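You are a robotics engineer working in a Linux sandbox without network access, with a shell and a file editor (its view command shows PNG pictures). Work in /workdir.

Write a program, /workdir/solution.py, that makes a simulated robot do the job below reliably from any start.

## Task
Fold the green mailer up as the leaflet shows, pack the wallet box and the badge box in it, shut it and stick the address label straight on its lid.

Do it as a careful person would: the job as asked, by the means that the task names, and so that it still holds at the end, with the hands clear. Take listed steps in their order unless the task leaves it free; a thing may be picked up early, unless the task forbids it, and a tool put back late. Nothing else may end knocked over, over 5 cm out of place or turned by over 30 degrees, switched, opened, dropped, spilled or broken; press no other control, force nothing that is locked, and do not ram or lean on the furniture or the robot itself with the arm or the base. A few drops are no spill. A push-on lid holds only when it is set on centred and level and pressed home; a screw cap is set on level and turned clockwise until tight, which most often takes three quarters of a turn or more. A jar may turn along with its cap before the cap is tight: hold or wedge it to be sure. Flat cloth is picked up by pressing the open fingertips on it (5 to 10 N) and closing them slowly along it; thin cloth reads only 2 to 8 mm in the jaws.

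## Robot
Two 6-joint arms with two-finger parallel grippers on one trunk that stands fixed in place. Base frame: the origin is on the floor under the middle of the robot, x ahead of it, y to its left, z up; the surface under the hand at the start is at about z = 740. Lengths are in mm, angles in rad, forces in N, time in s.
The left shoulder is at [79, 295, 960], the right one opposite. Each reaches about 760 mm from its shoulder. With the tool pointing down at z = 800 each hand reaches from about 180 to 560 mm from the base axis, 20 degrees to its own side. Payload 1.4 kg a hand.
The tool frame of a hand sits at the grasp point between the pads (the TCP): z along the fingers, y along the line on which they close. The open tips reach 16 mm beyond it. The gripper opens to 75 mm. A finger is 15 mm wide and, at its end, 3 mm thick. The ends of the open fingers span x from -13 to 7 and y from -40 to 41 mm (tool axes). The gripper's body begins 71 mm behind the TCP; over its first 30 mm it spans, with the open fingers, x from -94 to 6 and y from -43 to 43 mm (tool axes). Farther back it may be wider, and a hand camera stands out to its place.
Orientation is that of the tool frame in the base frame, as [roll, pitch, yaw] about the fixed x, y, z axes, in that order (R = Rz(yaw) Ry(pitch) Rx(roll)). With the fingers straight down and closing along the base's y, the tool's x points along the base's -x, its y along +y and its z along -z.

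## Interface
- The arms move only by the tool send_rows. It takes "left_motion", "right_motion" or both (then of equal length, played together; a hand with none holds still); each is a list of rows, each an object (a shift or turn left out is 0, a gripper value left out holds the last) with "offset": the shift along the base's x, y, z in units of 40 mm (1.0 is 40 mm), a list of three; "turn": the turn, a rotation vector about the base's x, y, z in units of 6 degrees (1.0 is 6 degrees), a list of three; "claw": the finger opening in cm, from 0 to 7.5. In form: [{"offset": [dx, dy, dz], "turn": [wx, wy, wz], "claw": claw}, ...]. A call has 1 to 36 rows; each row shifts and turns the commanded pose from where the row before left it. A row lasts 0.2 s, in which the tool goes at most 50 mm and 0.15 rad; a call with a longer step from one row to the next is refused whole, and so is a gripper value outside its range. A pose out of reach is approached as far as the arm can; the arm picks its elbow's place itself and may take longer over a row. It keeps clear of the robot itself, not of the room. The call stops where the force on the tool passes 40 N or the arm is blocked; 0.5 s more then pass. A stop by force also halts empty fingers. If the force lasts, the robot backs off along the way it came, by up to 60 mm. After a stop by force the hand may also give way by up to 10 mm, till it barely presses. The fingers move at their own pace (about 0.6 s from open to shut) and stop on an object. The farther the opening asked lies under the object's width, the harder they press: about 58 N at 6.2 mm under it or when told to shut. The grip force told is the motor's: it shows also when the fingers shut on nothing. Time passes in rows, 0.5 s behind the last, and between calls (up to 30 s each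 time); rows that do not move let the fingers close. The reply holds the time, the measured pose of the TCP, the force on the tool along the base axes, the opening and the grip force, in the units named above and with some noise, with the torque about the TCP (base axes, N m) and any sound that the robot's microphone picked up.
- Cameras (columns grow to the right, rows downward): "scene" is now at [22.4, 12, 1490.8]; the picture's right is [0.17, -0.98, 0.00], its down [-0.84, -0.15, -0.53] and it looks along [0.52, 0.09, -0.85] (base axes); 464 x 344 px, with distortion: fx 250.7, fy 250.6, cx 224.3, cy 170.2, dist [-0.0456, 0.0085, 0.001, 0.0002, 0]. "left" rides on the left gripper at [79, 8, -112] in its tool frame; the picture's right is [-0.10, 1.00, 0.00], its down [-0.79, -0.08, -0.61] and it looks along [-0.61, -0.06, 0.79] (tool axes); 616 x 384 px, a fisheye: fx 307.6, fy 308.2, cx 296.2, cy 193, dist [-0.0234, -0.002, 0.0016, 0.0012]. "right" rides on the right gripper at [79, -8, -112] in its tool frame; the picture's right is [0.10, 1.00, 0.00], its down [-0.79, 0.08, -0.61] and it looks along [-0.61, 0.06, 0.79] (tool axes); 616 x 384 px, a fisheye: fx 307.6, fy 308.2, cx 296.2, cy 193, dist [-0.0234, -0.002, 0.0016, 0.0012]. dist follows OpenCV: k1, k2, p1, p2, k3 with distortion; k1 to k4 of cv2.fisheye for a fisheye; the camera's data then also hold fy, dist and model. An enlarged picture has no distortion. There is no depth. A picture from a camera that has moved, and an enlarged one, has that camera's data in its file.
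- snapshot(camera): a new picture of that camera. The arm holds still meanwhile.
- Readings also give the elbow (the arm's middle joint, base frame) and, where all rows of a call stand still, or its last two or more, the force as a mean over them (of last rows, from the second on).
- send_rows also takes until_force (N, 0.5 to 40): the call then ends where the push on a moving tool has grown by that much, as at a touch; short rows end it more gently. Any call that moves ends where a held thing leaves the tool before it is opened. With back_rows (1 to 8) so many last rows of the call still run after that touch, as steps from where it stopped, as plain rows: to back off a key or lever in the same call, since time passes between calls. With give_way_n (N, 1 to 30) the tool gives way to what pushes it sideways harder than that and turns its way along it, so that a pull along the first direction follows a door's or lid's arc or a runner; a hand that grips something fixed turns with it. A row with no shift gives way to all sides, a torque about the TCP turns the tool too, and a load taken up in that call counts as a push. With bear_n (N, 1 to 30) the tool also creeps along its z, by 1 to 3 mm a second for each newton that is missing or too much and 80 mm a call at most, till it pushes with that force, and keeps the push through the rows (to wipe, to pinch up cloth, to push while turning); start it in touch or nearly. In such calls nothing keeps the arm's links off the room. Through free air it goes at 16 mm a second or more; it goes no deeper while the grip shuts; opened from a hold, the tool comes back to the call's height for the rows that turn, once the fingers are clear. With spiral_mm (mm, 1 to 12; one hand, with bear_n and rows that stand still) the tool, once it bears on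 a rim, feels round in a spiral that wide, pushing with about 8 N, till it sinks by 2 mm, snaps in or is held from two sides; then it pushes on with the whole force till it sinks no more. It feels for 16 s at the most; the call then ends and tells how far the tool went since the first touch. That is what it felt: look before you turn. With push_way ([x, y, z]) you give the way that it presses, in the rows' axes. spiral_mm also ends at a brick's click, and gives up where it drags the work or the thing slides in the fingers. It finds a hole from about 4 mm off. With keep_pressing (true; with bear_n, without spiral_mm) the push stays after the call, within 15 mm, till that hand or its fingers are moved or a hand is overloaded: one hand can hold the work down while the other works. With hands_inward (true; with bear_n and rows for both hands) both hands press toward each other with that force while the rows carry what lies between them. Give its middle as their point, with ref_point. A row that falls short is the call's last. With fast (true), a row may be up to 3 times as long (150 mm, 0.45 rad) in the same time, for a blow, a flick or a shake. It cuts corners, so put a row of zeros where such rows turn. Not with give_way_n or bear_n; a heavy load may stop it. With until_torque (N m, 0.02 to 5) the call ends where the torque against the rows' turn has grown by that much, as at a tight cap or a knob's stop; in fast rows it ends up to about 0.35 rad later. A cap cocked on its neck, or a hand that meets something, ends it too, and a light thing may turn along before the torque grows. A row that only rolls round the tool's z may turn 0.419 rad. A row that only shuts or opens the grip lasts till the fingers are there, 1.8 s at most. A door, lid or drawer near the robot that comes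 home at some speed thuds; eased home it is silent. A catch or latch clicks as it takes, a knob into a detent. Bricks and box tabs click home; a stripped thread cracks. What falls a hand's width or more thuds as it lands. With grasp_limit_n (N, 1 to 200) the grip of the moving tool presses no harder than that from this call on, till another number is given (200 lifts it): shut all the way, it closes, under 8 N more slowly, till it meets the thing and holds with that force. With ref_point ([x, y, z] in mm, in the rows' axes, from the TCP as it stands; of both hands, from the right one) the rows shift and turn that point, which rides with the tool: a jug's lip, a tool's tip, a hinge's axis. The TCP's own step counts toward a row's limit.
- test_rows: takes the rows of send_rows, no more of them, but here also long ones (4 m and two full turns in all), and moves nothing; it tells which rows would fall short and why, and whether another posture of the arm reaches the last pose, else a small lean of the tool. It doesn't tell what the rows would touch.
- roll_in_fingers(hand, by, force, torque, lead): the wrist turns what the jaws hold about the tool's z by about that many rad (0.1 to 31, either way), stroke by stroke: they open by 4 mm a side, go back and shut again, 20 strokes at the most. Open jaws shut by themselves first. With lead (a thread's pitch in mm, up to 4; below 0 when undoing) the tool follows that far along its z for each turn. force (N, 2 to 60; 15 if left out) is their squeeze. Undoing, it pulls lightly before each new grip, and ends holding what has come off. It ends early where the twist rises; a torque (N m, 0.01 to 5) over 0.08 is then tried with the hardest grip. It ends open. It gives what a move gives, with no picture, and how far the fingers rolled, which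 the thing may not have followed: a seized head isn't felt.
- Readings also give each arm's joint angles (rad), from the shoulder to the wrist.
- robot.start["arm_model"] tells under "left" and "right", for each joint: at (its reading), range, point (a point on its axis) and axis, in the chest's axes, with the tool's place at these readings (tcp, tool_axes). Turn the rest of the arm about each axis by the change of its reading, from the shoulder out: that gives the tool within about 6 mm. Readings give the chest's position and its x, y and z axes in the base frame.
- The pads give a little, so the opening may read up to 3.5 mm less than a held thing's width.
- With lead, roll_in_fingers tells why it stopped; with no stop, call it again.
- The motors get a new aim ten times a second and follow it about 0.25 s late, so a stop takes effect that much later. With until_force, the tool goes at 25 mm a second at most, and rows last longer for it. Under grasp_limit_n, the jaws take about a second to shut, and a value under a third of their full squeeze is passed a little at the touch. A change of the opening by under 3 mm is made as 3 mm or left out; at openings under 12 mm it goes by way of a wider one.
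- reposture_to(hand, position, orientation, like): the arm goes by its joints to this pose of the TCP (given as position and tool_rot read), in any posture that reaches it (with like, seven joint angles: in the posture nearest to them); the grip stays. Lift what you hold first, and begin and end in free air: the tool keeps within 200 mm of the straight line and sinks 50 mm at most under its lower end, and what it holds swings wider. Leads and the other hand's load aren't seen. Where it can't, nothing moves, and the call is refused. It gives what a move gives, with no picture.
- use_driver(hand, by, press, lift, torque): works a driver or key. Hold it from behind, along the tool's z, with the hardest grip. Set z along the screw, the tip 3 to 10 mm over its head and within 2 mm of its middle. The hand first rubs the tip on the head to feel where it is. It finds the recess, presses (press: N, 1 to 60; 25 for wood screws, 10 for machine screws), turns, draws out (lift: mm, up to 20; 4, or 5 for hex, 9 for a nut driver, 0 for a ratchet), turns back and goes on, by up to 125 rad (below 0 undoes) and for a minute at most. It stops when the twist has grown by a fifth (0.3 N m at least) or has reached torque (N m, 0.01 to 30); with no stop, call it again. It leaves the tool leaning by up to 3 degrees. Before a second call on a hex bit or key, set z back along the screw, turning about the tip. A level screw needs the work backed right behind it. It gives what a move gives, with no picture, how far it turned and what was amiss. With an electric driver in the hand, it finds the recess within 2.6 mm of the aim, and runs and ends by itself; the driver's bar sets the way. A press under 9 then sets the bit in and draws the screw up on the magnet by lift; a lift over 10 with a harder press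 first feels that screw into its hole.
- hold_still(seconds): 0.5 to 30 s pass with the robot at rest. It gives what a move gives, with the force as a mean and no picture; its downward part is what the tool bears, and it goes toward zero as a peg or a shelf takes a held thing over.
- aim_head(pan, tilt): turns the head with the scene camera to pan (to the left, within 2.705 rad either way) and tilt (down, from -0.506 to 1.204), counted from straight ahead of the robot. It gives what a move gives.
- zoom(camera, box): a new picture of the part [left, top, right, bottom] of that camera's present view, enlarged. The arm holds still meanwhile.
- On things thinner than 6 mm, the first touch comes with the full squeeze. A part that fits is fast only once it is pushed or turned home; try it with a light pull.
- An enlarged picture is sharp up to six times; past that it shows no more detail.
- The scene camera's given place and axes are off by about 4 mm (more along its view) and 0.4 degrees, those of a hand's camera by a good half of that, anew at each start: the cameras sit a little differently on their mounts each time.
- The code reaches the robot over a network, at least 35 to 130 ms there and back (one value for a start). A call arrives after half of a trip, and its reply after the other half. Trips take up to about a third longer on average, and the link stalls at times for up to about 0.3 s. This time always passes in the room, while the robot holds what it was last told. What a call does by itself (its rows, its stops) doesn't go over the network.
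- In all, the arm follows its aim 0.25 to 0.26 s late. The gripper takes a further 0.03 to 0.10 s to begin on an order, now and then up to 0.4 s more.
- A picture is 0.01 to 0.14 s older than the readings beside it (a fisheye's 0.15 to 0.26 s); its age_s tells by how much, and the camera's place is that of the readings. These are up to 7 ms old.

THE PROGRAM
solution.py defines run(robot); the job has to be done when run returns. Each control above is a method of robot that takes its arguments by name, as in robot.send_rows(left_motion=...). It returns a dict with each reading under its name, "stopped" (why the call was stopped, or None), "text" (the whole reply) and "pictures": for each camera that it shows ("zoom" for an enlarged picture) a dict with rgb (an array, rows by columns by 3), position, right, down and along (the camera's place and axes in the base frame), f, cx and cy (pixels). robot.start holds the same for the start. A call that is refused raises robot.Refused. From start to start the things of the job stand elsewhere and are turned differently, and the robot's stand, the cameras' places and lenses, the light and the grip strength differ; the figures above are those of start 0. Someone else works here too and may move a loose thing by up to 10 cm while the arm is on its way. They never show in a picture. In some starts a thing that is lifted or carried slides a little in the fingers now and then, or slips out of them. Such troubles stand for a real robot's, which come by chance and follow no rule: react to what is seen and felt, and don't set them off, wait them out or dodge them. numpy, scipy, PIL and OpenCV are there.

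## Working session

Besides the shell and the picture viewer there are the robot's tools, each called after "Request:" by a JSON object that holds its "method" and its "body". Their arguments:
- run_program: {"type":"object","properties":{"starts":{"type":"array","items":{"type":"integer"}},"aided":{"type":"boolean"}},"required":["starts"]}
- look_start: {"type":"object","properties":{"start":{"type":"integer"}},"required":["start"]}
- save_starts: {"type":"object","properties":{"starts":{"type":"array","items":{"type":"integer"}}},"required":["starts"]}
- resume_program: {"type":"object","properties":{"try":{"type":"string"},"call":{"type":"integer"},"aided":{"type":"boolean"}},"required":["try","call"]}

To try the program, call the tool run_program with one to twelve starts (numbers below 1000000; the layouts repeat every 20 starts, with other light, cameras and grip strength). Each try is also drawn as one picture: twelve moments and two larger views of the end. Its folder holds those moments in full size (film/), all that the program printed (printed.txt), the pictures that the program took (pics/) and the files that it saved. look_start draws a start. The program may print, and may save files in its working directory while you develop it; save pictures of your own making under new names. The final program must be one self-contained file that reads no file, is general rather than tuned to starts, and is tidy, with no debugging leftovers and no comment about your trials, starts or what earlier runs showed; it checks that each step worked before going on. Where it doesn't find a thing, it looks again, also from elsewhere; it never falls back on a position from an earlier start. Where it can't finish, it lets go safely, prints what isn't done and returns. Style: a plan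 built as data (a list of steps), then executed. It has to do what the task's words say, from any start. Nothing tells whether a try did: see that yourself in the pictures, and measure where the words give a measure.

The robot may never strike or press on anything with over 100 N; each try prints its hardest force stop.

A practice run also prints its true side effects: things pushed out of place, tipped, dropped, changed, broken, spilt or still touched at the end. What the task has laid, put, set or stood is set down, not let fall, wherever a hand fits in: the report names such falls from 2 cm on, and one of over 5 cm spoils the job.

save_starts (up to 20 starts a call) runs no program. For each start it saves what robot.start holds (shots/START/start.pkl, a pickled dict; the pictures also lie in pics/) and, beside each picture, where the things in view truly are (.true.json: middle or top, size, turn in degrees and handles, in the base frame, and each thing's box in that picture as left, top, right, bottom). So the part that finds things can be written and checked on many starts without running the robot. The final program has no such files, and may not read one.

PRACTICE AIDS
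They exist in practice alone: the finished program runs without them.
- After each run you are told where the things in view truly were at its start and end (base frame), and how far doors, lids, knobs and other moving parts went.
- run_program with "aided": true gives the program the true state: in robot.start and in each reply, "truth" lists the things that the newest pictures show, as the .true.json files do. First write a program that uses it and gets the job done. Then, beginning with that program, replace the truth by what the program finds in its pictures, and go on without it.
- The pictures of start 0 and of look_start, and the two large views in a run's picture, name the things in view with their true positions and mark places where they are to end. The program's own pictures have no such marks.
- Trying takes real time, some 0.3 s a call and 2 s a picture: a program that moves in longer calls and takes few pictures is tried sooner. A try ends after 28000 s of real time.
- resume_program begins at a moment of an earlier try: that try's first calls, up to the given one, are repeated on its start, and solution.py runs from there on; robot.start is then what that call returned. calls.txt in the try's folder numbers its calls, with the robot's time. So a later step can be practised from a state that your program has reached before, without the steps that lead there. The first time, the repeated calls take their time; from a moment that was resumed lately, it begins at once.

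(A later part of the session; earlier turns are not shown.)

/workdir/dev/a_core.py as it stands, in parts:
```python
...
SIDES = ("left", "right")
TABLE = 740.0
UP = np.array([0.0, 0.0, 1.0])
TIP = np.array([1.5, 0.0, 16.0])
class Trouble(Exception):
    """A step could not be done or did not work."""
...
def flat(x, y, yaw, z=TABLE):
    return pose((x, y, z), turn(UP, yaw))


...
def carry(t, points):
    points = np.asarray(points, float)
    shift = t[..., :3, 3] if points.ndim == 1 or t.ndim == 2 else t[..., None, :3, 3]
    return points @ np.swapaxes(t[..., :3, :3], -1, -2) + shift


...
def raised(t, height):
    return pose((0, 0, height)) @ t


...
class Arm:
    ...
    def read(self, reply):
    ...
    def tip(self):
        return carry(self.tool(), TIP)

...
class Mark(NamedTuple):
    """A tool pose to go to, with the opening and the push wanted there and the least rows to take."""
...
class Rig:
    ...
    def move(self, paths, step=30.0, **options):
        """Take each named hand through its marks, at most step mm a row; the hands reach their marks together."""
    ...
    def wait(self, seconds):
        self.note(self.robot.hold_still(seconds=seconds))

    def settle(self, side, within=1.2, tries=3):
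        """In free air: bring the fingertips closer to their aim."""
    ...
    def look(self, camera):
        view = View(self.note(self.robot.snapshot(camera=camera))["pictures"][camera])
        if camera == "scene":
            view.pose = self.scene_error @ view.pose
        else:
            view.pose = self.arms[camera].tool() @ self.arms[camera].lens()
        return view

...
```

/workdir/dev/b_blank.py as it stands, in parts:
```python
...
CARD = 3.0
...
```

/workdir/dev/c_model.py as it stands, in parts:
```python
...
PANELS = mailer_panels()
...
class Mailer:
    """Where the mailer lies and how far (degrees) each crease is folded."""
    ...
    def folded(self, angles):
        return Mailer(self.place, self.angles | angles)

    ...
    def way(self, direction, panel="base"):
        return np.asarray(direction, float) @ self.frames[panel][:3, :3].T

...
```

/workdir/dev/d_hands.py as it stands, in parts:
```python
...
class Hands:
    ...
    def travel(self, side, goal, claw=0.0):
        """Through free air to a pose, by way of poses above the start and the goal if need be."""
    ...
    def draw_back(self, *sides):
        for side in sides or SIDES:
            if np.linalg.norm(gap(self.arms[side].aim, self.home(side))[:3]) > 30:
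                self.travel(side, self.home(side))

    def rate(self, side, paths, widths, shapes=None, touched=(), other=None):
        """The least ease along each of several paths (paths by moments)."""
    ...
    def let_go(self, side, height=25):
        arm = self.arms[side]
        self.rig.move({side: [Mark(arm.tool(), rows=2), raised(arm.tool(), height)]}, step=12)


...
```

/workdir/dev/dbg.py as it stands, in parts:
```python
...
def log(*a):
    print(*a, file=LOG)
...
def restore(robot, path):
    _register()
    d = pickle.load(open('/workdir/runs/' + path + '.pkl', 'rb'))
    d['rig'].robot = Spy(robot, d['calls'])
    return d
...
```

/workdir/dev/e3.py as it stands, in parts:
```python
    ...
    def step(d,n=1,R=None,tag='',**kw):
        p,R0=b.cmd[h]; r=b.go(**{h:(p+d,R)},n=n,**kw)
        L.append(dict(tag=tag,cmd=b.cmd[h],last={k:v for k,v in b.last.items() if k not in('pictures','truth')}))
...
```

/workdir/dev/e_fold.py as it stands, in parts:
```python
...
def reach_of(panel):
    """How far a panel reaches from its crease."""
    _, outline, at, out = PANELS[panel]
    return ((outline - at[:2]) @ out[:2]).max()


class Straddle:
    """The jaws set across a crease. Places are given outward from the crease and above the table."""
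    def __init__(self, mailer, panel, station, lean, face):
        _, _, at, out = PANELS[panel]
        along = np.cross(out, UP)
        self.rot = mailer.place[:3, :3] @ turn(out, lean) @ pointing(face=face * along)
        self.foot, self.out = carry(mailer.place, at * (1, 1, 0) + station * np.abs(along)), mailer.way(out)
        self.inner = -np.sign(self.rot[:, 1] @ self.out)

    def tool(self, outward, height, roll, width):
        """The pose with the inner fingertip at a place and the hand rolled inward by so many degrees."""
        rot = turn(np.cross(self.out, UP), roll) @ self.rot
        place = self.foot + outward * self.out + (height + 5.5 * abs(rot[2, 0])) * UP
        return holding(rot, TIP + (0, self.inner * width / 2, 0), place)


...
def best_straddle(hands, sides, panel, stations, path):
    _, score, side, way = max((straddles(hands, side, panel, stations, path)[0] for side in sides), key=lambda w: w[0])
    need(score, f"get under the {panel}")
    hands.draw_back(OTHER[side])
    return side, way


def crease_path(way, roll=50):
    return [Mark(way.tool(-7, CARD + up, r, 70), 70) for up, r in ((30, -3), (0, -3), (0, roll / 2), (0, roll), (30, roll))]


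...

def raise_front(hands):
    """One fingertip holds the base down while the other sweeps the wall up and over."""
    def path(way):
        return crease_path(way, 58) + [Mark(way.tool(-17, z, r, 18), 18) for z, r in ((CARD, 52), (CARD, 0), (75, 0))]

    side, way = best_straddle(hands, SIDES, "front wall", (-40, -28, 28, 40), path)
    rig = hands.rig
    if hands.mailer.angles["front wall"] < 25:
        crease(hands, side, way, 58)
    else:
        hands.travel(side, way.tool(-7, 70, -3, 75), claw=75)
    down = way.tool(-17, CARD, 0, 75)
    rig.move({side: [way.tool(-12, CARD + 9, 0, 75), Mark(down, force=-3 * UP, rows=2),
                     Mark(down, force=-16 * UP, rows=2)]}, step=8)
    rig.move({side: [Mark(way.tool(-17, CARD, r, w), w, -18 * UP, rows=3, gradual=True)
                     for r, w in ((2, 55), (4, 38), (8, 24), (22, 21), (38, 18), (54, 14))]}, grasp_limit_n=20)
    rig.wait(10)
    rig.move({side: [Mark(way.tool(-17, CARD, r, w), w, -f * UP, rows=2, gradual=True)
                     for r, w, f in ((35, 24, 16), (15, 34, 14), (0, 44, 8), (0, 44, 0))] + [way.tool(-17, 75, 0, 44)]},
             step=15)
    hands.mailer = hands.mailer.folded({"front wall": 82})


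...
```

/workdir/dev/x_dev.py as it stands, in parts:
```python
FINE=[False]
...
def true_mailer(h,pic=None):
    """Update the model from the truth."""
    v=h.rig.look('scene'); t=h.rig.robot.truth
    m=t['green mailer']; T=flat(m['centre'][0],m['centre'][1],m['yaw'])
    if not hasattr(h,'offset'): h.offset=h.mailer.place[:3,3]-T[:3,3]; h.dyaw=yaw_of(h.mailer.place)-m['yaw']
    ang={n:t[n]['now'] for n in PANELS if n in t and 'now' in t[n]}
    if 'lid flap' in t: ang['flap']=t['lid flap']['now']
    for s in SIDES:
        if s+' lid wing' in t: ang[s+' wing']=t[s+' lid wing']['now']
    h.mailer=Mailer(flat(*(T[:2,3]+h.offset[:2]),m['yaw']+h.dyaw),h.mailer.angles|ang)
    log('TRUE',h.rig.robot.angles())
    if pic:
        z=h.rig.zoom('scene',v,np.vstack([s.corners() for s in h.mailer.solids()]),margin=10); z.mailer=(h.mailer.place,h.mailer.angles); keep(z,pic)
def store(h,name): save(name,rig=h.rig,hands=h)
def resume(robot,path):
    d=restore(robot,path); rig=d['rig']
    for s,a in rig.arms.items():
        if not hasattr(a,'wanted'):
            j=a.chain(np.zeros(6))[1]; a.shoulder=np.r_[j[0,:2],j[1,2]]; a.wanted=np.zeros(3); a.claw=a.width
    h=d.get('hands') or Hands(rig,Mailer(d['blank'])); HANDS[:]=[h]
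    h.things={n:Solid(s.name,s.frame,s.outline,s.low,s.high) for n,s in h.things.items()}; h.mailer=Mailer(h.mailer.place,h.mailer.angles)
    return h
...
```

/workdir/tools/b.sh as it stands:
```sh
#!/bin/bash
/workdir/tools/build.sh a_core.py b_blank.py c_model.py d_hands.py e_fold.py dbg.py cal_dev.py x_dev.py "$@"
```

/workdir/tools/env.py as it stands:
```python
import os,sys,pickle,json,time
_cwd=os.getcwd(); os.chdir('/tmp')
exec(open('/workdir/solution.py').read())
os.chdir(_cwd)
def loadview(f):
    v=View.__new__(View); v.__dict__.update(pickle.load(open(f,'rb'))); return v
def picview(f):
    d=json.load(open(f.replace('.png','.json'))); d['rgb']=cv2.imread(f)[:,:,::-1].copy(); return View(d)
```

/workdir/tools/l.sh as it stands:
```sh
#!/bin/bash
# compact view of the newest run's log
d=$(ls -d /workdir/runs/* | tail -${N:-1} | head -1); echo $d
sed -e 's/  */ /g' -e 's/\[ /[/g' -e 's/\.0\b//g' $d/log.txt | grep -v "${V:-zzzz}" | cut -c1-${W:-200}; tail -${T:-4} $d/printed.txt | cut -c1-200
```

Request:
{"method": "resume_program", "body": {"try": "023_start14", "call": 53, "aided": true}}

```text
start 14: the program crashed; ended at 264 s after 65 calls; force stops 0; side effects: none; picture: runs/027_start14/film.png
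truly, at the start (base frame, mm): green mailer middle [406.0, 57.0, 741.0], turned -88.0 degrees; wallet box middle [450.0, 349.0, 749.0], turned -94.0 degrees; green mailer inside top [410.0, 58.0, 743.0], turned -88.0 degrees; badge box middle [563.0, 351.0, 748.0], turned -160.0 degrees; address label middle [511.0, -311.0, 815.0], turned -75.0 degrees; green mailer right front ear middle [331.0, -48.0, 741.0], turned to -0.0 degrees (shut 90.0, open 0.0); green mailer front wall middle [326.0, 54.0, 741.0], turned to 0.0 degrees (shut 90.0, open 0.0); green mailer right outer wall middle [410.0, -56.0, 741.0], turned to -0.0 degrees (shut 90.0, open 0.0); green mailer right wall top middle [412.0, -88.0, 741.0], turned to -0.0 degrees (shut 90.0, open 0.0); green mailer right inner wall middle [413.0, -120.0, 741.0], turned to -0.0 degrees (shut 90.0, open 0.0); green mailer right back ear middle [490.0, -42.0, 741.0], turned to 0.0 degrees (shut 90.0, open 0.0); green mailer left front ear middle [323.0, 157.0, 741.0], turned to -0.0 degrees (shut 90.0, open 0.0); green mailer back wall middle [487.0, 60.0, 741.0], turned to -0.0 degrees (shut 90.0, open 0.0); green mailer left outer wall middle [402.0, 170.0, 741.0], turned to -0.0 degrees (shut 90.0, open 0.0); green mailer left wall top middle [401.0, 203.0, 741.0], turned to -0.0 degrees (shut 90.0, open 0.0); green mailer right lid wing middle [570.0, -30.0, 741.0], turned to 0.0 degrees (shut 90.0, open 0.0)
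truly, at the end (base frame, mm): green mailer middle [366.0, 32.0, 741.0], turned -88.0 degrees; wallet box middle [450.0, 349.0, 749.0], turned -94.0 degrees; green mailer inside top [370.0, 32.0, 743.0], turned -88.0 degrees; badge box middle [563.0, 351.0, 748.0], turned -160.0 degrees; address label middle [511.0, -311.0, 815.0], turned -75.0 degrees; green mailer left inner wall middle [359.0, 210.0, 742.0], turned to -0.0 degrees (shut 90.0, open 0.0); green mailer left wall top middle [360.0, 178.0, 742.0], turned to 0.1 degrees (shut 90.0, open 0.0); label feeder middle [550.0, -301.0, 777.0], turned -75.0 degrees; green mailer right inner wall middle [374.0, -146.0, 742.0], turned to -0.0 degrees (shut 90.0, open 0.0); green mailer left outer wall middle [361.0, 145.0, 742.0], turned to 0.0 degrees (shut 90.0, open 0.0); green mailer left front ear middle [282.0, 131.0, 742.0], turned to 0.1 degrees (shut 90.0, open 0.0); green mailer right wall top middle [372.0, -114.0, 742.0], turned to 0.1 degrees (shut 90.0, open 0.0); green mailer left back ear middle [441.0, 138.0, 742.0], turned to 0.1 degrees (shut 90.0, open 0.0); green mailer right front ear middle [291.0, -74.0, 742.0], turned to 0.1 degrees (shut 90.0, open 0.0); green mailer right outer wall middle [371.0, -81.0, 742.0], turned to 0.0 degrees (shut 90.0, open 0.0); green mailer left lid wing middle [523.0, 132.0, 742.0], turned to 0.0 degrees (shut 90.0, open 0.0)
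truly, parts that move: green mailer right front ear turns from 90 (shut) to 0 (open) degrees: -0 at the start, -0 to 0.1 on the way, 0.1 at the end; green mailer front wall turns from 90 (shut) to 0 (open) degrees: 0 at the start, -0.1 to 8.3 on the way, 0 at the end; green mailer right outer wall turns from 90 (shut) to 0 (open) degrees: -0 at the start, -0 to -0 on the way, 0 at the end; green mailer right wall top turns from 90 (shut) to 0 (open) degrees: -0 at the start, -0 to 0.1 on the way, 0.1 at the end; green mailer right inner wall turns from 90 (shut) to 0 (open) degrees: -0 at the start, -0 to -0 on the way, -0 at the end; green mailer right back ear turns from 90 (shut) to 0 (open) degrees: 0 at the start, 0 to 0 on the way, 0 at the end; green mailer left front ear turns from 90 (shut) to 0 (open) degrees: -0 at the start, -0 to 0.1 on the way, 0.1 at the end; green mailer back wall turns from 90 (shut) to 0 (open) degrees: -0 at the start, -0 to -0 on the way, -0 at the end
Traceback (most recent call last):
  File "solution.py", line 1258, in run
    set_back(h,'left'); h.let_go('right'); h.draw_back(); true_mailer(h,'back2'); store(h,'back2')
    ~~~~~~~~^^^^^^^^^^
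  File "solution.py", line 1038, in set_back
    push(hands, side, stages, spots, "set the back wall", 10, back=3)
    ~~~~^^^^^^^^^^^^^^^^^^^^^^^^^^^^^^^^^^^^^^^^^^^^^^^^^^^^^^^^^^^^^
  File "solution.py", line 992, in push
    need(min(score, room), what)
    ~~~~^^^^^^^^^^^^^^^^^^^^^^^^
  File "solution.py", line 1224, in need
    log('  need',what,round(float(score),2),'cpu',round(time.process_time(),1)); _need(score,what)
                                                                                 ~~~~~^^^^^^^^^^^^
  File "solution.py", line 881, in need
    raise Trouble(f"there is no room to {what}")
sol.Trouble: there is no room to set the back wall
```

```bash
cd /workdir && tools/l.sh | tail -n +12
```

```text
63 creas r -37,-55,1 m-3,-6,29 f2,1,-10 w0 M=[361,24,742]-89
65 creas r -38,-70,35 m-2,10,-4 f0,3,-12 w74 M=[361,23,742]-89
66 creas r -40,-71,39 m0,6,-3 f0,2,-1 w75 M=[361,24,742]-89
67 creas r -39,-70,45 m-1,5,-1 f0,1,1 w75 M=[362,24,742]-89
68 creas r -40,-75,33 m0,0,3 f0,1,1 w75 
69 creas r -41,-82,23 m1,1,2 f1,0,1 w75 
70 creas r -38,-82,8 m-2,0,3 f1,0,2 w75 
71 raise r -42,-71,17 m2,-6,-2 f0,0,0 w75 
72 raise r -40,-72,8 m0,0,-1 f-2,0,-4 w75 M=[364,25,741]-89
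73 raise r -38,-74,4 m-2,2,2 f-2,1,-16 w75 
74 raise r -37,-67,4 m-3,5,3 f-1,0,-17 w58 M=[363,25,741]-89
75 raise r -37,-57,5 m-3,4,3 f-1,0,-17 w38 M=[362,25,741]-89
76 raise r -36,-50,5 m-4,4,4 f-1,0,-16 w23 M=[362,24,741]-89
77 raise r -37,-45,7 m-3,1,3 f-1,0,-16 w20 
78 raise r -36,-42,8 m-4,1,3 f0,0,-16 w19 
79 raise r -37,-36,7 m-3,-2,4 f-1,0,-16 w15 
81 raise r -36,-43,10 m-4,-1,2 f0,1,-13 w23 
82 raise r -37,-51,10 m-3,0,1 f0,1,-11 w33 
83 raise r -38,-57,7 m-2,0,0 f1,1,-4 w44 
84 raise r -43,-57,8 m3,1,-2 f0,0,0 w44 M=[362,25,742]-89
85 raise r -41,-57,77 m1,1,2 f1,0,2 w44 
TRUE M=[362, 25, 742] -89 t0
saved front at call 88
 need get under the left wing 1.5 cpu 1.1
90 creas l -102,155,2 m0,10,2 f0,3,-16 w75 
91 creas l -103,155,1 m1,10,3 f0,2,-15 w58 M=[364,30,742]-88
92 creas l -75,156,4 m-8,9,24 f-1,-1,-12 w0 LLW=0 M=[365,32,742]-87
94 creas l -105,162,8 m3,3,3 f0,0,0 w75 M=[366,32,742]-87
95 lift_ l -103,165,44 m1,0,2 f0,-1,2 w75 
TRUE LLW=0.6 M=[366, 32, 742] -87 t0
saved wing at call 98
 need raise the back wall 0.74 cpu 6.2
102 push l -126,165,4 m1,3,2 f1,1,-1 w1 M=[366,32,741]-87
103 push l -99,164,5 m-1,2,1 f0,0,0 w1 M=[366,32,741]-88
104 push l -76,158,6 m1,2,4 f-1,0,1 w1 
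105 push l -53,151,25 m-2,1,-5 f0,0,0 w1 
106 push l -57,136,46 m2,2,-3 f0,0,0 w1 
107 push l -55,109,61 m0,4,-2 f0,0,0 w1 
108 push l -57,80,52 m-1,2,-3 f0,0,0 w1 
109 push l -57,53,48 m-1,6,2 f0,0,0 w1 
110 push l -58,42,45 m0,4,3 f0,0,0 w1 
112 push l -58,67,48 m0,0,-1 f0,0,0 w1 
113 push l -146,85,33 m1,5,3 f-1,0,0 w1 
TRUE M=[366, 32, 741] -88 t0
saved back at call 118
 need set the back wall -0.57 cpu 10.4
                                                                                 ~~~~~^^^^^^^^^^^^
  File "solution.py", line 881, in need
    raise Trouble(f"there is no room to {what}")
sol.Trouble: there is no room to set the back wall
```

```bash
cd /workdir && tools/l.sh | head -12; python3 - <<'E'
import json
exec(open('/workdir/tools/env.py').read())
import os
os.chdir('/workdir')
d=restore(type('R',(),{'start':{},'Refused':None})(),'027_start14/wing'); h=d['hands']
for s,a in h.arms.items(): print(s,np.degrees(a.errors[:6]).round(2),a.errors[6:9],np.degrees(a.lag).round(2))
E
```

```text
/workdir/runs/027_start14
 need get under the front wall 0.98 cpu 0.5
54 trave r -37,-89,26 m-3,7,8 f0,0,0 w75 M=[364,25,742]-89 t0
55 creas r -36,-88,6 m-4,6,6 f0,0,0 w75 
56 creas r -39,-88,5 m-1,6,-1 f-4,1,-7 w74 M=[365,26,741]-89
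57 creas r -37,-90,3 m-3,8,2 f-4,1,-16 w74 M=[365,26,742]-89
58 creas r -37,-83,3 m-3,1,2 f-3,0,-14 w60 M=[364,26,742]-89
59 creas r -36,-85,5 m-4,10,3 f-3,1,-19 w57 FW=8 M=[364,26,741]-89
60 creas r -39,-75,9 m-1,2,6 f1,0,-14 w38 M=[364,26,742]-89
61 creas r -39,-61,6 m-1,-9,15 f1,0,-12 w9 M=[362,25,742]-89
62 creas r -37,-58,3 m-3,-8,23 f2,0,-11 w0 M=[360,24,742]-89
63 creas r -37,-55,1 m-3,-6,29 f2,1,-10 w0 M=[361,24,742]-89
left [ 0.   0.3 -0.1 -2.4 -0.4 -0.2] [-9.  -1.3  0.5] [[0.2 0.6 0.6 0.4 0.5 0.4]
 [0.2 0.7 0.2 0.9 0.6 0.3]]
right [-1.2  0.5  0.1  2.2 -0.8 -4.9] [6.2 0.1 1. ] [[0.4 0.9 0.5 0.5 0.5 0.4]
 [0.3 0.8 0.6 0.6 0.4 0.3]]
```

```bash
cd /workdir && cat > dev/e17.py <<'E'
def trial(h,side,panel,station,lean,face,r0=-3,press=13,grip=7,dip=None,roll=24,back=9):
    rig,arm=h.rig,h.arms[side]; way=Straddle(h.mailer,panel,station,lean,face)
    sc=h.rate(side,np.array([[m.tool for m in crease_path(way,roll)]]),70,None,(*PANELS,'table'))[0]
    if sc<0.2: log('skip',side,panel,lean,face,round(sc,2)); return
    def where():
        t=arm.tool(); i=carry(t,TIP+(0,way.inner*arm.width/2,0))-way.foot; o=carry(t,TIP-(0,way.inner*arm.width/2,0))-way.foot
        return f"[{i@way.out:.0f},{i[2]:.1f}|{o@way.out:.0f},{o[2]-i[2]:.1f}]"
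    down=way.tool(-back,CARD,r0,75); out=[]
    h.travel(side,raised(down,20),claw=75); rig.move({side:[raised(down,8)]},step=8); rig.settle(side,2,2); out.append(where())
    try:
        rig.move({side:[Mark(down,force=-3*UP,rows=2),Mark(down,force=-press*UP,rows=2)]},step=8); out.append(where())
        rig.move({side:[Mark(down,0,-press*UP,rows=6)]},grasp_limit_n=grip); out.append(where())
        if dip is not None: rig.move({side:[Mark(way.tool(-back,CARD,dip,arm.width),force=-20*UP,rows=3)]}); out.append(where())
        rig.move({side:[Mark(way.tool(-back,CARD,r,arm.width),force=-18*UP) for r in np.linspace(2,roll,3)]},step=8); out.append(where())
    except Trouble as e: out.append('slip')
    a=rig.robot.truth[panel.replace('wing','lid wing')]['now']; w=arm.width
    rig.move({side:[Mark(arm.aim,75,-10*UP),Mark(arm.aim,rows=2),way.tool(-7,25,0,75)]},step=15)
    if a>10:
        flatp=way.tool(-20,CARD,0,75); rig.move({side:[flatp,Mark(flatp,force=-20*UP,rows=2)]},step=10); rig.wait(6); h.let_go(side)
    t=rig.robot.truth; m=t['green mailer']; T=flat(m['centre'][0]+h.offset[0],m['centre'][1]+h.offset[1],m['yaw']+h.dyaw); h.mailer=Mailer(T)
    log(side[0],panel[:7],f'l{lean} f{face} r{r0} p{press} g{grip} d{dip}',*out,f'w{w:.0f} A={a:.0f} rest',t[panel.replace('wing','lid wing')]['now'])
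def run(robot):
    global brief
    brief=lambda *a:None
    h=resume(robot,'023_start14/placed'); true_mailer(h)
    for kw in (dict(lean=0),dict(lean=20),dict(lean=-20),dict(lean=20,r0=-5),dict(lean=20,press=24),dict(lean=20,dip=-6),dict(lean=20,grip=4)):
        trial(h,'right','front wall',40,face=1,**kw)
    h.draw_back()
    for kw in (dict(lean=20),dict(lean=30),dict(lean=20,r0=-5),dict(lean=20,press=24),dict(lean=20,dip=-6),dict(lean=20,grip=4)):
        kw['lean']*=LS
        trial(h,'left','left wing',10,face=FS,**kw)
LS,FS=-1,1
E
tools/b.sh e17.py; python3 tools/dry.py "
h=H(364,25)
def path(way): return crease_path(way,58) + [Mark(way.tool(-17, z, r, 18), 18) for z, r in ((CARD, 52), (CARD, 0), (75, 0))]
for side,panel,st,p in (('left','front wall',-40,path),('right','front wall',-40,path),('right','front wall',40,crease_path),('left','left wing',10,crease_path)):
  for face in (1,-1):
    print(side,panel,st,face,[round(float(h.rate(side,np.array([[m.tool for m in p(Straddle(h.mailer,panel,st,l,face))]]),70,None,(*PANELS,'table'))[0]),1) for l in range(-40,41,10)])
"
```

```text
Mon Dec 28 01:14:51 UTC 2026
left front wall -40 1 [-4.1, -4.0, -3.8, -3.6, -3.4, -2.3, -1.3, -0.5, 0.2]
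left front wall -40 -1 [-4.4, -4.2, -4.0, -2.5, -1.7, -1.0, -0.4, -0.6, -1.4]
right front wall -40 1 [-2.0, -1.9, -2.0, -2.9, -3.3, -3.6, -3.9, -4.2, -4.5]
right front wall -40 -1 [1.2, -1.6, -2.2, -2.7, -3.1, -3.4, -3.7, -3.9, -4.2]
right front wall 40 1 [-0.8, -0.9, -1.1, -1.4, -1.7, -2.2, -3.6, -3.9, -4.1]
right front wall 40 -1 [1.5, 0.8, -0.3, -1.6, -2.7, -3.0, -3.3, -3.6, -3.8]
left left wing 10 1 [-4.2, -3.4, -3.3, -3.4, -3.6, -3.7, -4.0, -4.2, -4.4]
left left wing 10 -1 [1.5, -1.3, -1.5, -1.5, -2.0, -2.5, -3.0, -3.4, -3.8]
```

```bash
cd /workdir && python3 tools/dry.py "
h=H(364,25)
p=lambda w:crease_path(w,24)
for side,panel,st in (('left','front wall',-40),('right','front wall',40),('left','left wing',10),('left','left inner wall',0),('right','right inner wall',0)):
  for face in (1,-1):
    print(side,panel,st,face,[round(float(h.rate(side,np.array([[m.tool for m in p(Straddle(h.mailer,panel,st,l,face))]]),70,None,(*PANELS,'table'))[0]),1) for l in range(-50,51,10)], 'x up at +lean',round(Straddle(h.mailer,panel,st,30,face).rot[2,0],1))
"
```

```text
left front wall -40 1 [-3.1, -1.8, -0.7, 0.2, 1.1, 1.5, 1.5, 1.5, 1.5, 1.5, 0.7] x up at +lean -0.5
left front wall -40 -1 [-3.7, -3.1, -2.6, -2.1, -1.6, -1.2, -0.7, -0.4, -0.1, 0.2, -1.5] x up at +lean 0.5
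right front wall 40 1 [-1.0, -0.8, -0.9, -1.1, -1.4, -1.7, -2.1, -2.5, -3.0, -3.4, -3.9] x up at +lean -0.5
right front wall 40 -1 [0.7, 1.5, 1.5, 1.5, 1.5, 1.4, 0.4, -0.9, -2.4, -2.8, -3.2] x up at +lean 0.5
left left wing 10 1 [-4.7, -4.0, -3.4, -3.3, -3.4, -3.6, -3.7, -4.0, -4.2, -4.4, -4.7] x up at +lean -0.5
left left wing 10 -1 [0.4, 1.5, 1.5, 1.2, -1.5, -1.5, -1.5, -1.7, -2.3, -2.8, -3.3] x up at +lean 0.5
left left inner wall 0 1 [-3.7, -3.1, -3.2, -3.3, -3.5, -3.8, -4.0, -4.2, -4.5, -4.7, -4.9] x up at +lean -0.5
left left inner wall 0 -1 [0.7, 1.5, 1.5, 1.5, 1.5, 1.5, 1.5, 0.6, -0.6, -2.1, -3.2] x up at +lean 0.5
right right inner wall 0 1 [-3.2, -2.8, -1.3, 0.0, 1.2, 1.5, 1.5, 1.5, 1.5, 1.5, 0.7] x up at +lean -0.5
right right inner wall 0 -1 [-4.5, -4.2, -3.9, -3.6, -3.3, -3.0, -2.7, -2.4, -2.3, -2.2, -2.6] x up at +lean 0.5
```

```bash
cd /workdir && python3 - <<'E'
p='dev/e17.py'; s=open(p).read()
a=s.index("    for kw in (dict(lean=0)")
s=s[:a]+'''    for kw in (dict(lean=0),dict(lean=-20),dict(lean=-40),dict(lean=-40,r0=-5),dict(lean=-40,press=24),dict(lean=-40,dip=-6),dict(lean=-40,grip=4),dict(lean=-40,grip=12,press=24)):
        trial(h,'right','front wall',40,face=-1,**kw)
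    h.draw_back()
    for kw in (dict(lean=-20),dict(lean=-40),dict(lean=-30,r0=-5),dict(lean=-30,press=24),dict(lean=-30,dip=-6),dict(lean=-30,grip=4)):
        trial(h,'left','left wing',10,face=-1,**kw)
'''
open(p,'w').write(s)
E
tools/b.sh e17.py
```

```text
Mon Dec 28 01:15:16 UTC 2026
```

Request:
{"method": "resume_program", "body": {"try": "023_start14", "call": 53, "aided": true}}

```text
start 14: the program ran to its end; ended at 414 s after 130 calls; force stops 0; side effects: none; picture: runs/028_start14/film.png
truly, at the start (base frame, mm): green mailer middle [406.0, 57.0, 741.0], turned -88.0 degrees; wallet box middle [450.0, 349.0, 749.0], turned -94.0 degrees; green mailer inside top [410.0, 58.0, 743.0], turned -88.0 degrees; badge box middle [563.0, 351.0, 748.0], turned -160.0 degrees; address label middle [511.0, -311.0, 815.0], turned -75.0 degrees; green mailer right front ear middle [331.0, -48.0, 741.0], turned to -0.0 degrees (shut 90.0, open 0.0); green mailer front wall middle [326.0, 54.0, 741.0], turned to 0.0 degrees (shut 90.0, open 0.0); green mailer right outer wall middle [410.0, -56.0, 741.0], turned to -0.0 degrees (shut 90.0, open 0.0); green mailer right wall top middle [412.0, -88.0, 741.0], turned to -0.0 degrees (shut 90.0, open 0.0); green mailer right inner wall middle [413.0, -120.0, 741.0], turned to -0.0 degrees (shut 90.0, open 0.0); green mailer right back ear middle [490.0, -42.0, 741.0], turned to 0.0 degrees (shut 90.0, open 0.0); green mailer left front ear middle [323.0, 157.0, 741.0], turned to -0.0 degrees (shut 90.0, open 0.0); green mailer back wall middle [487.0, 60.0, 741.0], turned to -0.0 degrees (shut 90.0, open 0.0); green mailer left outer wall middle [402.0, 170.0, 741.0], turned to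 -0.0 degrees (shut 90.0, open 0.0); green mailer left wall top middle [401.0, 203.0, 741.0], turned to -0.0 degrees (shut 90.0, open 0.0); green mailer right lid wing middle [570.0, -30.0, 741.0], turned to 0.0 degrees (shut 90.0, open 0.0)
truly, at the end (base frame, mm): green mailer middle [396.0, 28.0, 742.0], turned -90.0 degrees; wallet box middle [450.0, 349.0, 749.0], turned -94.0 degrees; green mailer inside top [400.0, 28.0, 743.0], turned -90.0 degrees; badge box middle [563.0, 351.0, 748.0], turned -160.0 degrees; address label middle [511.0, -311.0, 815.0], turned -75.0 degrees; green mailer left lid wing middle [556.0, 122.0, 747.0], turned to 13.7 degrees (shut 90.0, open 0.0); green mailer left back ear middle [475.0, 131.0, 742.0], turned to 0.1 degrees (shut 90.0, open 0.0); green mailer lid middle [557.0, 29.0, 741.0], turned to 0.0 degrees (shut 90.0, open 0.0); green mailer back wall middle [477.0, 28.0, 742.0], turned to -0.0 degrees (shut 90.0, open 0.0); green mailer tuck flap middle [632.0, 29.0, 742.0], turned to 0.1 degrees (shut 90.0, open 0.0); green mailer left outer wall middle [395.0, 141.0, 742.0], turned to 0.0 degrees (shut 90.0, open 0.0); green mailer left wall top middle [395.0, 174.0, 742.0], turned to 0.1 degrees (shut 90.0, open 0.0); green mailer left inner wall middle [395.0, 206.0, 742.0], turned to -0.0 degrees (shut 90.0, open 0.0); green mailer right lid wing middle [557.0, -65.0, 742.0], turned to 0.0 degrees (shut 90.0, open 0.0); green mailer right back ear middle [476.0, -74.0, 742.0], turned to 0.1 degrees (shut 90.0, open 0.0); green mailer left front ear middle [319.0, 130.0, 754.0], turned to 0.0 degrees (shut 90.0, open 0.0)
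truly, parts that move: green mailer right front ear turns from 90 (shut) to 0 (open) degrees: -0 at the start, -0 to -0 on the way, 0 at the end; green mailer front wall turns from 90 (shut) to 0 (open) degrees: 0 at the start, 0 to 58.2 on the way, 26 at the end; green mailer right outer wall turns from 90 (shut) to 0 (open) degrees: -0 at the start, -0 to 0.1 on the way, 0 at the end; green mailer right wall top turns from 90 (shut) to 0 (open) degrees: -0 at the start, -0 to 0.1 on the way, 0 at the end; green mailer right inner wall turns from 90 (shut) to 0 (open) degrees: -0 at the start, -0 to -0 on the way, -0 at the end; green mailer right back ear turns from 90 (shut) to 0 (open) degrees: 0 at the start, 0 to 0.1 on the way, 0.1 at the end; green mailer left front ear turns from 90 (shut) to 0 (open) degrees: -0 at the start, -0 to -0 on the way, 0 at the end; green mailer back wall turns from 90 (shut) to 0 (open) degrees: -0 at the start, -0 to -0 on the way, -0 at the end
```

```bash
cd /workdir && V='!' tools/l.sh
```

```text
/workdir/runs/028_start14
TRUE M=[364, 25, 742] -89 t0
r front w l0 f-1 r-3 p13 g7 dNone [-9,9.5|66,-3.8] [-8,2.3|66,-3.4] [-7,2.3|62,-4] [-5,1.4|42,19.8] w51 A=8 rest 8
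r front w l-20 f-1 r-3 p13 g7 dNone [-11,16|63,-4.3] [-3,3.5|71,-3.3] [1,3.5|61,-3.8] [0,2.6|50,22.9] w55 A=36 rest 13.7
r front w l-40 f-1 r-3 p13 g7 dNone [-8,15.6|67,-4.5] [-2,4.9|73,-3.9] [-1,4.7|59,-4.8] [0,3.4|51,22.4] w56 A=44 rest 14.9
r front w l-40 f-1 r-5 p13 g7 dNone [-10,14.6|65,-7.3] [-6,4.8|69,-6.9] [-2,4.6|60,-7.1] [-1,3.9|49,21.9] w54 A=48 rest 18.5
r front w l-40 f-1 r-3 p24 g7 dNone [-11,18.5|63,-4.2] [-5,3.2|69,-3.9] [1,-1.3|65,-4] [-3,3.5|49,22] w56 A=51 rest 19.9
r front w l-40 f-1 r-3 p13 g7 d-6 [-9,13|66,-3.6] [-8,4.9|66,-4.3] [-7,4.6|57,-4.8] [-2,1.2|62,-6.2] [-5,3.3|48,21.5] w57 A=51 rest 21.4
r front w l-40 f-1 r-3 p13 g4 dNone [-11,14.8|64,-4.1] [-7,4.2|68,-4.2] [-1,4.7|57,-5] [-1,3.2|45,20.5] w51 A=54 rest 25.3
r front w l-40 f-1 r-3 p24 g12 dNone [-14,16.6|61,-4.4] [-7,1.5|68,-3.8] [-4,-0.1|59,-4.4] [-2,3.6|44,19.7] w50 A=58 rest 26
skip left left wing -20 -1 -1.5
l left wi l-40 f-1 r-3 p13 g7 dNone [-8,13.7|67,-4.1] [-7,3.3|68,-2.3] [4,3.1|59,-2.1] [4,3.6|51,21.9] w52 A=30 rest 5.7
l left wi l-30 f-1 r-5 p13 g7 dNone [-9,15.5|66,-6.6] [-5,6.7|69,-6] [22,2.6|66,-2.1] [20,3.9|37,8.8] w20 A=0 rest 5.5
l left wi l-30 f-1 r-3 p24 g7 dNone [-11,13.7|64,-3.9] [-8,0.1|66,-2] slip w67 A=6 rest 5.5
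l left wi l-30 f-1 r-3 p13 g7 d-6 [-13,16.1|62,-4.2] [-7,2.6|68,-2.3] [-6,2.5|64,-2] [5,-0.3|63,-2.2] [8,3.3|53,21.4] w49 A=36 rest 13.4
l left wi l-30 f-1 r-3 p13 g4 dNone [-8,6|67,-2.8] [-11,2.3|64,-2.2] [-9,2.2|64,-2] [-8,2.9|45,21.2] w57 A=34 rest 13.7
```

```bash
cd /workdir && python3 - <<'E'
p='dev/e17.py'; s=open(p).read()
s=s.replace("def trial(h,side,panel,station,lean,face,","def trial(h,panel,station,")
a=s.index("    rig,arm=h.rig"); b=s.index("    def where")
s=s[:a]+'''    try: side,way=best_straddle(h,SIDES,panel,(station,),lambda w:crease_path(w,roll))
    except Trouble: return
    rig,arm=h.rig,h.arms[side]; lean=round(np.degrees(np.arccos(-way.rot[2,2]))); face=0
'''+s[b:]
a=s.index("    if a>10:"); b=s.index("    t=rig.robot.truth; m=")
s=s[:a]+s[b:]
s=s.replace("panel.replace('wing','lid wing')","panel.replace('wing','lid wing').replace('flap','tuck flap')").replace("panel[:7]","panel").replace("h.mailer=Mailer(T)","h.mailer=Mailer(T,h.mailer.angles|{panel:12})")
s=s.replace("a=rig.robot.truth[","rig.look('scene'); a=rig.robot.truth[")
a=s.index("    for kw in (dict(lean=0)")
s=s[:a]+'''    for panel,st,kw in (('left wing',10,{}),('right wing',10,{}),('left back ear',-5,dict(r0=1)),('right back ear',-5,dict(r0=1)),('left inner wall',0,{}),('right inner wall',0,{}),('left front ear',5,dict(r0=-1)),('right front ear',5,dict(r0=-1)),('front wall',40,{})):
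        trial(h,panel,st,**(dict(r0=0,press=18,grip=9,back=11)|kw))
'''
open(p,'w').write(s)
p='dev/x_dev.py'; s=open(p).read()
s=s.replace("if 'lid flap' in t: ang['flap']=t['lid flap']['now']","if 'tuck flap' in t: ang['flap']=t['tuck flap']['now']")
open(p,'w').write(s)
E
tools/b.sh e17.py
```

```text
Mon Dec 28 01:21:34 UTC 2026
```

Request:
{"method": "resume_program", "body": {"try": "023_start14", "call": 53, "aided": true}}

```text
start 14: the program ran to its end; ended at 289 s after 87 calls; force stops 1, the hardest at 40 N; side effects: none; picture: runs/029_start14/film.png
truly, at the start (base frame, mm): green mailer middle [406.0, 57.0, 741.0], turned -88.0 degrees; wallet box middle [450.0, 349.0, 749.0], turned -94.0 degrees; green mailer inside top [410.0, 58.0, 743.0], turned -88.0 degrees; badge box middle [563.0, 351.0, 748.0], turned -160.0 degrees; address label middle [511.0, -311.0, 815.0], turned -75.0 degrees; green mailer right front ear middle [331.0, -48.0, 741.0], turned to -0.0 degrees (shut 90.0, open 0.0); green mailer front wall middle [326.0, 54.0, 741.0], turned to 0.0 degrees (shut 90.0, open 0.0); green mailer right outer wall middle [410.0, -56.0, 741.0], turned to -0.0 degrees (shut 90.0, open 0.0); green mailer right wall top middle [412.0, -88.0, 741.0], turned to -0.0 degrees (shut 90.0, open 0.0); green mailer right inner wall middle [413.0, -120.0, 741.0], turned to -0.0 degrees (shut 90.0, open 0.0); green mailer right back ear middle [490.0, -42.0, 741.0], turned to 0.0 degrees (shut 90.0, open 0.0); green mailer left front ear middle [323.0, 157.0, 741.0], turned to -0.0 degrees (shut 90.0, open 0.0); green mailer back wall middle [487.0, 60.0, 741.0], turned to -0.0 degrees (shut 90.0, open 0.0); green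 mailer left outer wall middle [402.0, 170.0, 741.0], turned to -0.0 degrees (shut 90.0, open 0.0); green mailer left wall top middle [401.0, 203.0, 741.0], turned to -0.0 degrees (shut 90.0, open 0.0); green mailer right lid wing middle [570.0, -30.0, 741.0], turned to 0.0 degrees (shut 90.0, open 0.0)
truly, at the end (base frame, mm): green mailer middle [363.0, 25.0, 742.0], turned -88.0 degrees; wallet box middle [450.0, 349.0, 749.0], turned -94.0 degrees; green mailer inside top [367.0, 25.0, 743.0], turned -88.0 degrees; badge box middle [563.0, 351.0, 748.0], turned -160.0 degrees; address label middle [511.0, -311.0, 815.0], turned -75.0 degrees; green mailer front wall middle [283.0, 22.0, 742.0], turned to 0.0 degrees (shut 90.0, open 0.0); green mailer right front ear middle [287.0, -80.0, 746.0], turned to 11.2 degrees (shut 90.0, open 0.0); green mailer right outer wall middle [367.0, -88.0, 742.0], turned to 0.0 degrees (shut 90.0, open 0.0); green mailer right wall top middle [368.0, -121.0, 742.0], turned to 0.6 degrees (shut 90.0, open 0.0); green mailer left front ear middle [281.0, 124.0, 746.0], turned to 11.5 degrees (shut 90.0, open 0.0); green mailer right inner wall middle [369.0, -153.0, 742.0], turned to -0.1 degrees (shut 90.0, open 0.0); green mailer back wall middle [445.0, 27.0, 742.0], turned to -0.0 degrees (shut 90.0, open 0.0); green mailer right back ear middle [446.0, -75.0, 742.0], turned to 0.0 degrees (shut 90.0, open 0.0); green mailer left outer wall middle [360.0, 138.0, 742.0], turned to 0.0 degrees (shut 90.0, open 0.0); green mailer left wall top middle [359.0, 170.0, 742.0], turned to 0.2 degrees (shut 90.0, open 0.0); green mailer left back ear middle [440.0, 129.0, 745.0], turned to 8.0 degrees (shut 90.0, open 0.0)
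truly, parts that move: green mailer right front ear turns from 90 (shut) to 0 (open) degrees: -0 at the start, -0 to 33.8 on the way, 11.2 at the end; green mailer front wall turns from 90 (shut) to 0 (open) degrees: 0 at the start, -2.1 to 0.2 on the way, 0 at the end; green mailer right outer wall turns from 90 (shut) to 0 (open) degrees: -0 at the start, -0 to -0 on the way, 0 at the end; green mailer right wall top turns from 90 (shut) to 0 (open) degrees: -0 at the start, -0 to 1.1 on the way, 0.6 at the end; green mailer right inner wall turns from 90 (shut) to 0 (open) degrees: -0 at the start, -0.1 to 0.8 on the way, -0.1 at the end; green mailer right back ear turns from 90 (shut) to 0 (open) degrees: 0 at the start, 0 to 0.4 on the way, 0 at the end; green mailer left front ear turns from 90 (shut) to 0 (open) degrees: -0 at the start, -0 to 34.3 on the way, 11.5 at the end; green mailer back wall turns from 90 (shut) to 0 (open) degrees: -0 at the start, -0.1 to -0 on the way, -0 at the end
```

```bash
cd /workdir && V='need' tools/l.sh
```

```text
/workdir/runs/029_start14
TRUE M=[364, 25, 742] -89 t0
l left wing l20 f0 r0 p18 g9 dNone [-8,5.8|67,0.2] [-6,1.4|68,-1.9] [0,2.1|56,-1.9] [1,3.4|49,20.9] w52 A=29 rest 8.6
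r right wing l30 f0 r0 p18 g9 dNone [-8,12.2|67,0.3] [-5,-1.8|69,-1.2] [-1,-0.8|60,-2] [0,1.5|48,20.3] w52 A=28 rest 9.2
l left back ear l10 f0 r1 p18 g9 dNone [-9,7.3|66,1.8] [-8,1.5|66,0.9] [-7,1.6|48,-1.7] [-4,2.6|40,18.8] w48 A=28 rest 8
r right back ear l10 f0 r1 p18 g9 dNone [-8,11.9|67,1.8] [-8,-0|67,1.7] [-7,0.2|51,-0.4] [-7,1.8|18,9.8] w27 A=0 rest 0
 ! 99 ['stopped in row 4 (left hand): the force on the tool passed its limit at 40 N (the readings are from after the stop); the commanded pose is now the measured one']
l left inner wall l0 f0 r0 p18 g9 dNone [-11,10.3|64,-0.1] slip w75 A=-0 rest -0
r right inner wall l0 f0 r0 p18 g9 dNone [-10,9.7|64,0.1] [-9,0.2|66,0.7] [-7,0.4|62,0.1] [-6,1.4|39,18.8] w49 A=-0 rest -0.1
l left front ear l0 f0 r-1 p18 g9 dNone [-11,9.1|64,-1.1] [-10,0.9|65,-2.1] [-6,1|49,-3.5] [-7,1.9|39,20.5] w51 A=34 rest 11.5
l right front ear l0 f0 r-1 p18 g9 dNone [-10,12.9|65,-1.3] [-13,1.8|61,-1.9] [-9,1.7|52,-2.4] [-11,1.2|41,21.7] w56 A=34 rest 11.2
r front wall l0 f0 r0 p18 g9 dNone [-13,9.8|62,-0.1] [-11,1.4|64,0] [-10,1.3|60,-0.9] [-10,1.1|20,11.8] w32 A=0 rest 0
```

```bash
cd /workdir && python3 - <<'E'
p='dev/e_fold.py'; s=open(p).read()
a=s.index('def crease_path'); b=s.index('def raise_front')
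s=s[:a]+'''def crease_path(way, roll=30):
    return [Mark(way.tool(-7, CARD + up, r, 70), 70) for up, r in ((30, 0), (0, -3), (0, roll / 2), (0, roll), (30, roll))]


def crease(hands, side, way, roll=30):
    """Press behind the crease with one fingertip, feel for the panel's edge with the other and roll it up."""
    rig, arm = hands.rig, hands.arms[side]
    bear = -17 * UP - 2 * way.out

    def set_at(tilt, width, claw=None, rows=1, force=bear):
        return Mark(way.tool(-7, CARD, tilt, width), claw, force, rows)

    above = way.tool(-7, CARD + 8, 1, 75)
    hands.travel(side, raised(above, 20), claw=75)
    rig.move({side: [above]}, step=8)
    rig.settle(side, 2.5, 2)
    rig.move({side: [set_at(1, 75, rows=2, force=-3 * UP), set_at(1, 75, rows=4)]}, step=8)
    catches = 0
    for tilt in np.arange(0, -8, -1.5):
        width = min(arm.width + 5, 75) if catches else 75
        rig.move({side: [set_at(tilt + 1.5, width, width, 2), set_at(tilt, width, rows=2),
                         set_at(tilt, way.reach + 8, way.reach - 6, 6)]}, grasp_limit_n=9)
        catches = catches + 1 if arm.width > way.reach - 3 else 0
        if catches == 2:
            break
    else:
        raise Trouble("the fingertip doesn't find the edge of the card")
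    width = arm.width
    rig.move({side: [set_at(tilt + 2, width, 0, 3)] + [set_at(r, width) for r in np.linspace(3, roll, 5)]}, step=8)
    rig.wait(7)
    rig.move({side: [Mark(arm.aim, 75, -12 * UP), set_at(roll, 75, rows=2, force=0 * UP)]
              + [way.tool(-7, CARD + 7, r, 75) for r in np.linspace(roll, 0, 4)]}, step=15)


def lift_edge(hands, panel, stations):
    """Bend a flat panel up far enough for a finger to get under it."""
    side, way = best_straddle(hands, SIDES, panel, stations, crease_path)
    crease(hands, side, way)
    hands.rig.move({side: [way.tool(-7, 45, 0, 75)]})
    hands.mailer = hands.mailer.folded({panel: 18})


'''+s[b:]
s=s.replace("        self.inner = -np.sign(self.rot[:, 1] @ self.out)","        self.inner, self.reach = -np.sign(self.rot[:, 1] @ self.out), reach_of(panel)")
open(p,'w').write(s)
p='dev/x_dev.py'; s=open(p).read()
s+='''def step(h,name,f,*a,fine=False,pic=False,**k):
    FINE[0]=fine; log('==',name)
    try: f(h,*a,**k)
    except Trouble as e: log('TROUBLE',e)
    FINE[0]=False
    for s in SIDES:
        if h.arms[s].tip()[2]<TABLE+15: h.let_go(s)
    h.draw_back(); true_mailer(h,name if pic else None); store(h,name)
'''
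open(p,'w').write(s)
E
cat > dev/e18.py <<'E'
def run(robot):
    h=resume(robot,'023_start14/placed')
    step(h,'front',raise_front,fine=False)
    step(h,'wing',lift_edge,'left wing',(5,15))
    step(h,'back',raise_back,'left',fine=True,pic=True)
    step(h,'back2',set_back,'left',fine=True,pic=True)
    step(h,'li',lift_edge,'left inner wall',(-25,25))
    step(h,'ri',lift_edge,'right inner wall',(-25,25),pic=True)
E
tools/b.sh e18.py; python3 tools/dry.py "
h=H(364,25); raise_front(h); lift_edge(h,'left wing',(5,15)); raise_back(h,'left'); set_back(h,'left'); lift_edge(h,'left inner wall',(-25,25)); lift_edge(h,'right inner wall',(-25,25));print(NEEDS)"
```

```text
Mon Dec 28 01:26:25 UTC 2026Traceback (most recent call last):
  File "/workdir/tools/dry.py", line 45, in <module>
    exec(sys.argv[1])
    ~~~~^^^^^^^^^^^^^
  File "<string>", line 2, in <module>
  File "<string>", line 974, in raise_front
  File "<string>", line 950, in crease
Trouble: the fingertip doesn't find the edge of the card
```

Request:
{"method": "resume_program", "body": {"try": "023_start14", "call": 53, "aided": true}}

```text
start 14: the program ran to its end; ended at 320 s after 74 calls; force stops 0; side effects: none; picture: runs/030_start14/film.png
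truly, at the start (base frame, mm): green mailer middle [406.0, 57.0, 741.0], turned -88.0 degrees; wallet box middle [450.0, 349.0, 749.0], turned -94.0 degrees; green mailer inside top [410.0, 58.0, 743.0], turned -88.0 degrees; badge box middle [563.0, 351.0, 748.0], turned -160.0 degrees; address label middle [511.0, -311.0, 815.0], turned -75.0 degrees; green mailer right front ear middle [331.0, -48.0, 741.0], turned to -0.0 degrees (shut 90.0, open 0.0); green mailer front wall middle [326.0, 54.0, 741.0], turned to 0.0 degrees (shut 90.0, open 0.0); green mailer right outer wall middle [410.0, -56.0, 741.0], turned to -0.0 degrees (shut 90.0, open 0.0); green mailer right wall top middle [412.0, -88.0, 741.0], turned to -0.0 degrees (shut 90.0, open 0.0); green mailer right inner wall middle [413.0, -120.0, 741.0], turned to -0.0 degrees (shut 90.0, open 0.0); green mailer right back ear middle [490.0, -42.0, 741.0], turned to 0.0 degrees (shut 90.0, open 0.0); green mailer left front ear middle [323.0, 157.0, 741.0], turned to -0.0 degrees (shut 90.0, open 0.0); green mailer back wall middle [487.0, 60.0, 741.0], turned to -0.0 degrees (shut 90.0, open 0.0); green mailer left outer wall middle [402.0, 170.0, 741.0], turned to -0.0 degrees (shut 90.0, open 0.0); green mailer left wall top middle [401.0, 203.0, 741.0], turned to -0.0 degrees (shut 90.0, open 0.0); green mailer right lid wing middle [570.0, -30.0, 741.0], turned to 0.0 degrees (shut 90.0, open 0.0)
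truly, at the end (base frame, mm): green mailer middle [409.0, 27.0, 742.0], turned -99.0 degrees; wallet box middle [450.0, 349.0, 749.0], turned -94.0 degrees; green mailer inside top [413.0, 26.0, 743.0], turned -99.0 degrees; badge box middle [563.0, 351.0, 748.0], turned -160.0 degrees; address label middle [511.0, -311.0, 815.0], turned -75.0 degrees; label feeder middle [550.0, -301.0, 777.0], turned -75.0 degrees; green mailer left inner wall middle [438.0, 202.0, 748.0], turned to 13.5 degrees (shut 90.0, open 0.0); green mailer right inner wall middle [381.0, -148.0, 747.0], turned to 9.9 degrees (shut 90.0, open 0.0); green mailer left front ear middle [350.0, 140.0, 754.0], turned to 1.2 degrees (shut 90.0, open 0.0); green mailer left wall top middle [433.0, 171.0, 742.0], turned to 0.0 degrees (shut 90.0, open 0.0); green mailer right wall top middle [386.0, -117.0, 742.0], turned to 0.3 degrees (shut 90.0, open 0.0); green mailer left outer wall middle [427.0, 138.0, 742.0], turned to 0.0 degrees (shut 90.0, open 0.0); green mailer right outer wall middle [391.0, -85.0, 742.0], turned to -0.0 degrees (shut 90.0, open 0.0); green mailer right front ear middle [317.0, -62.0, 753.0], turned to 0.0 degrees (shut 90.0, open 0.0); green mailer right back ear middle [471.0, -87.0, 747.0], turned to 0.0 degrees (shut 90.0, open 0.0); green mailer left back ear middle [504.0, 115.0, 747.0], turned to 0.1 degrees (shut 90.0, open 0.0)
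truly, parts that move: green mailer right front ear turns from 90 (shut) to 0 (open) degrees: -0 at the start, -0 to -0 on the way, 0 at the end; green mailer front wall turns from 90 (shut) to 0 (open) degrees: 0 at the start, 0 to 81.8 on the way, 24.8 at the end; green mailer right outer wall turns from 90 (shut) to 0 (open) degrees: -0 at the start, -0.1 to 0.5 on the way, -0 at the end; green mailer right wall top turns from 90 (shut) to 0 (open) degrees: -0 at the start, -0 to 9.5 on the way, 0.3 at the end; green mailer right inner wall turns from 90 (shut) to 0 (open) degrees: -0 at the start, -0 to 26.5 on the way, 9.9 at the end; green mailer right back ear turns from 90 (shut) to 0 (open) degrees: 0 at the start, 0 to 0 on the way, 0 at the end; green mailer left front ear turns from 90 (shut) to 0 (open) degrees: -0 at the start, -0 to 1.4 on the way, 1.2 at the end; green mailer back wall turns from 90 (shut) to 0 (open) degrees: -0 at the start, -0.5 to 35.6 on the way, 10.3 at the end
```

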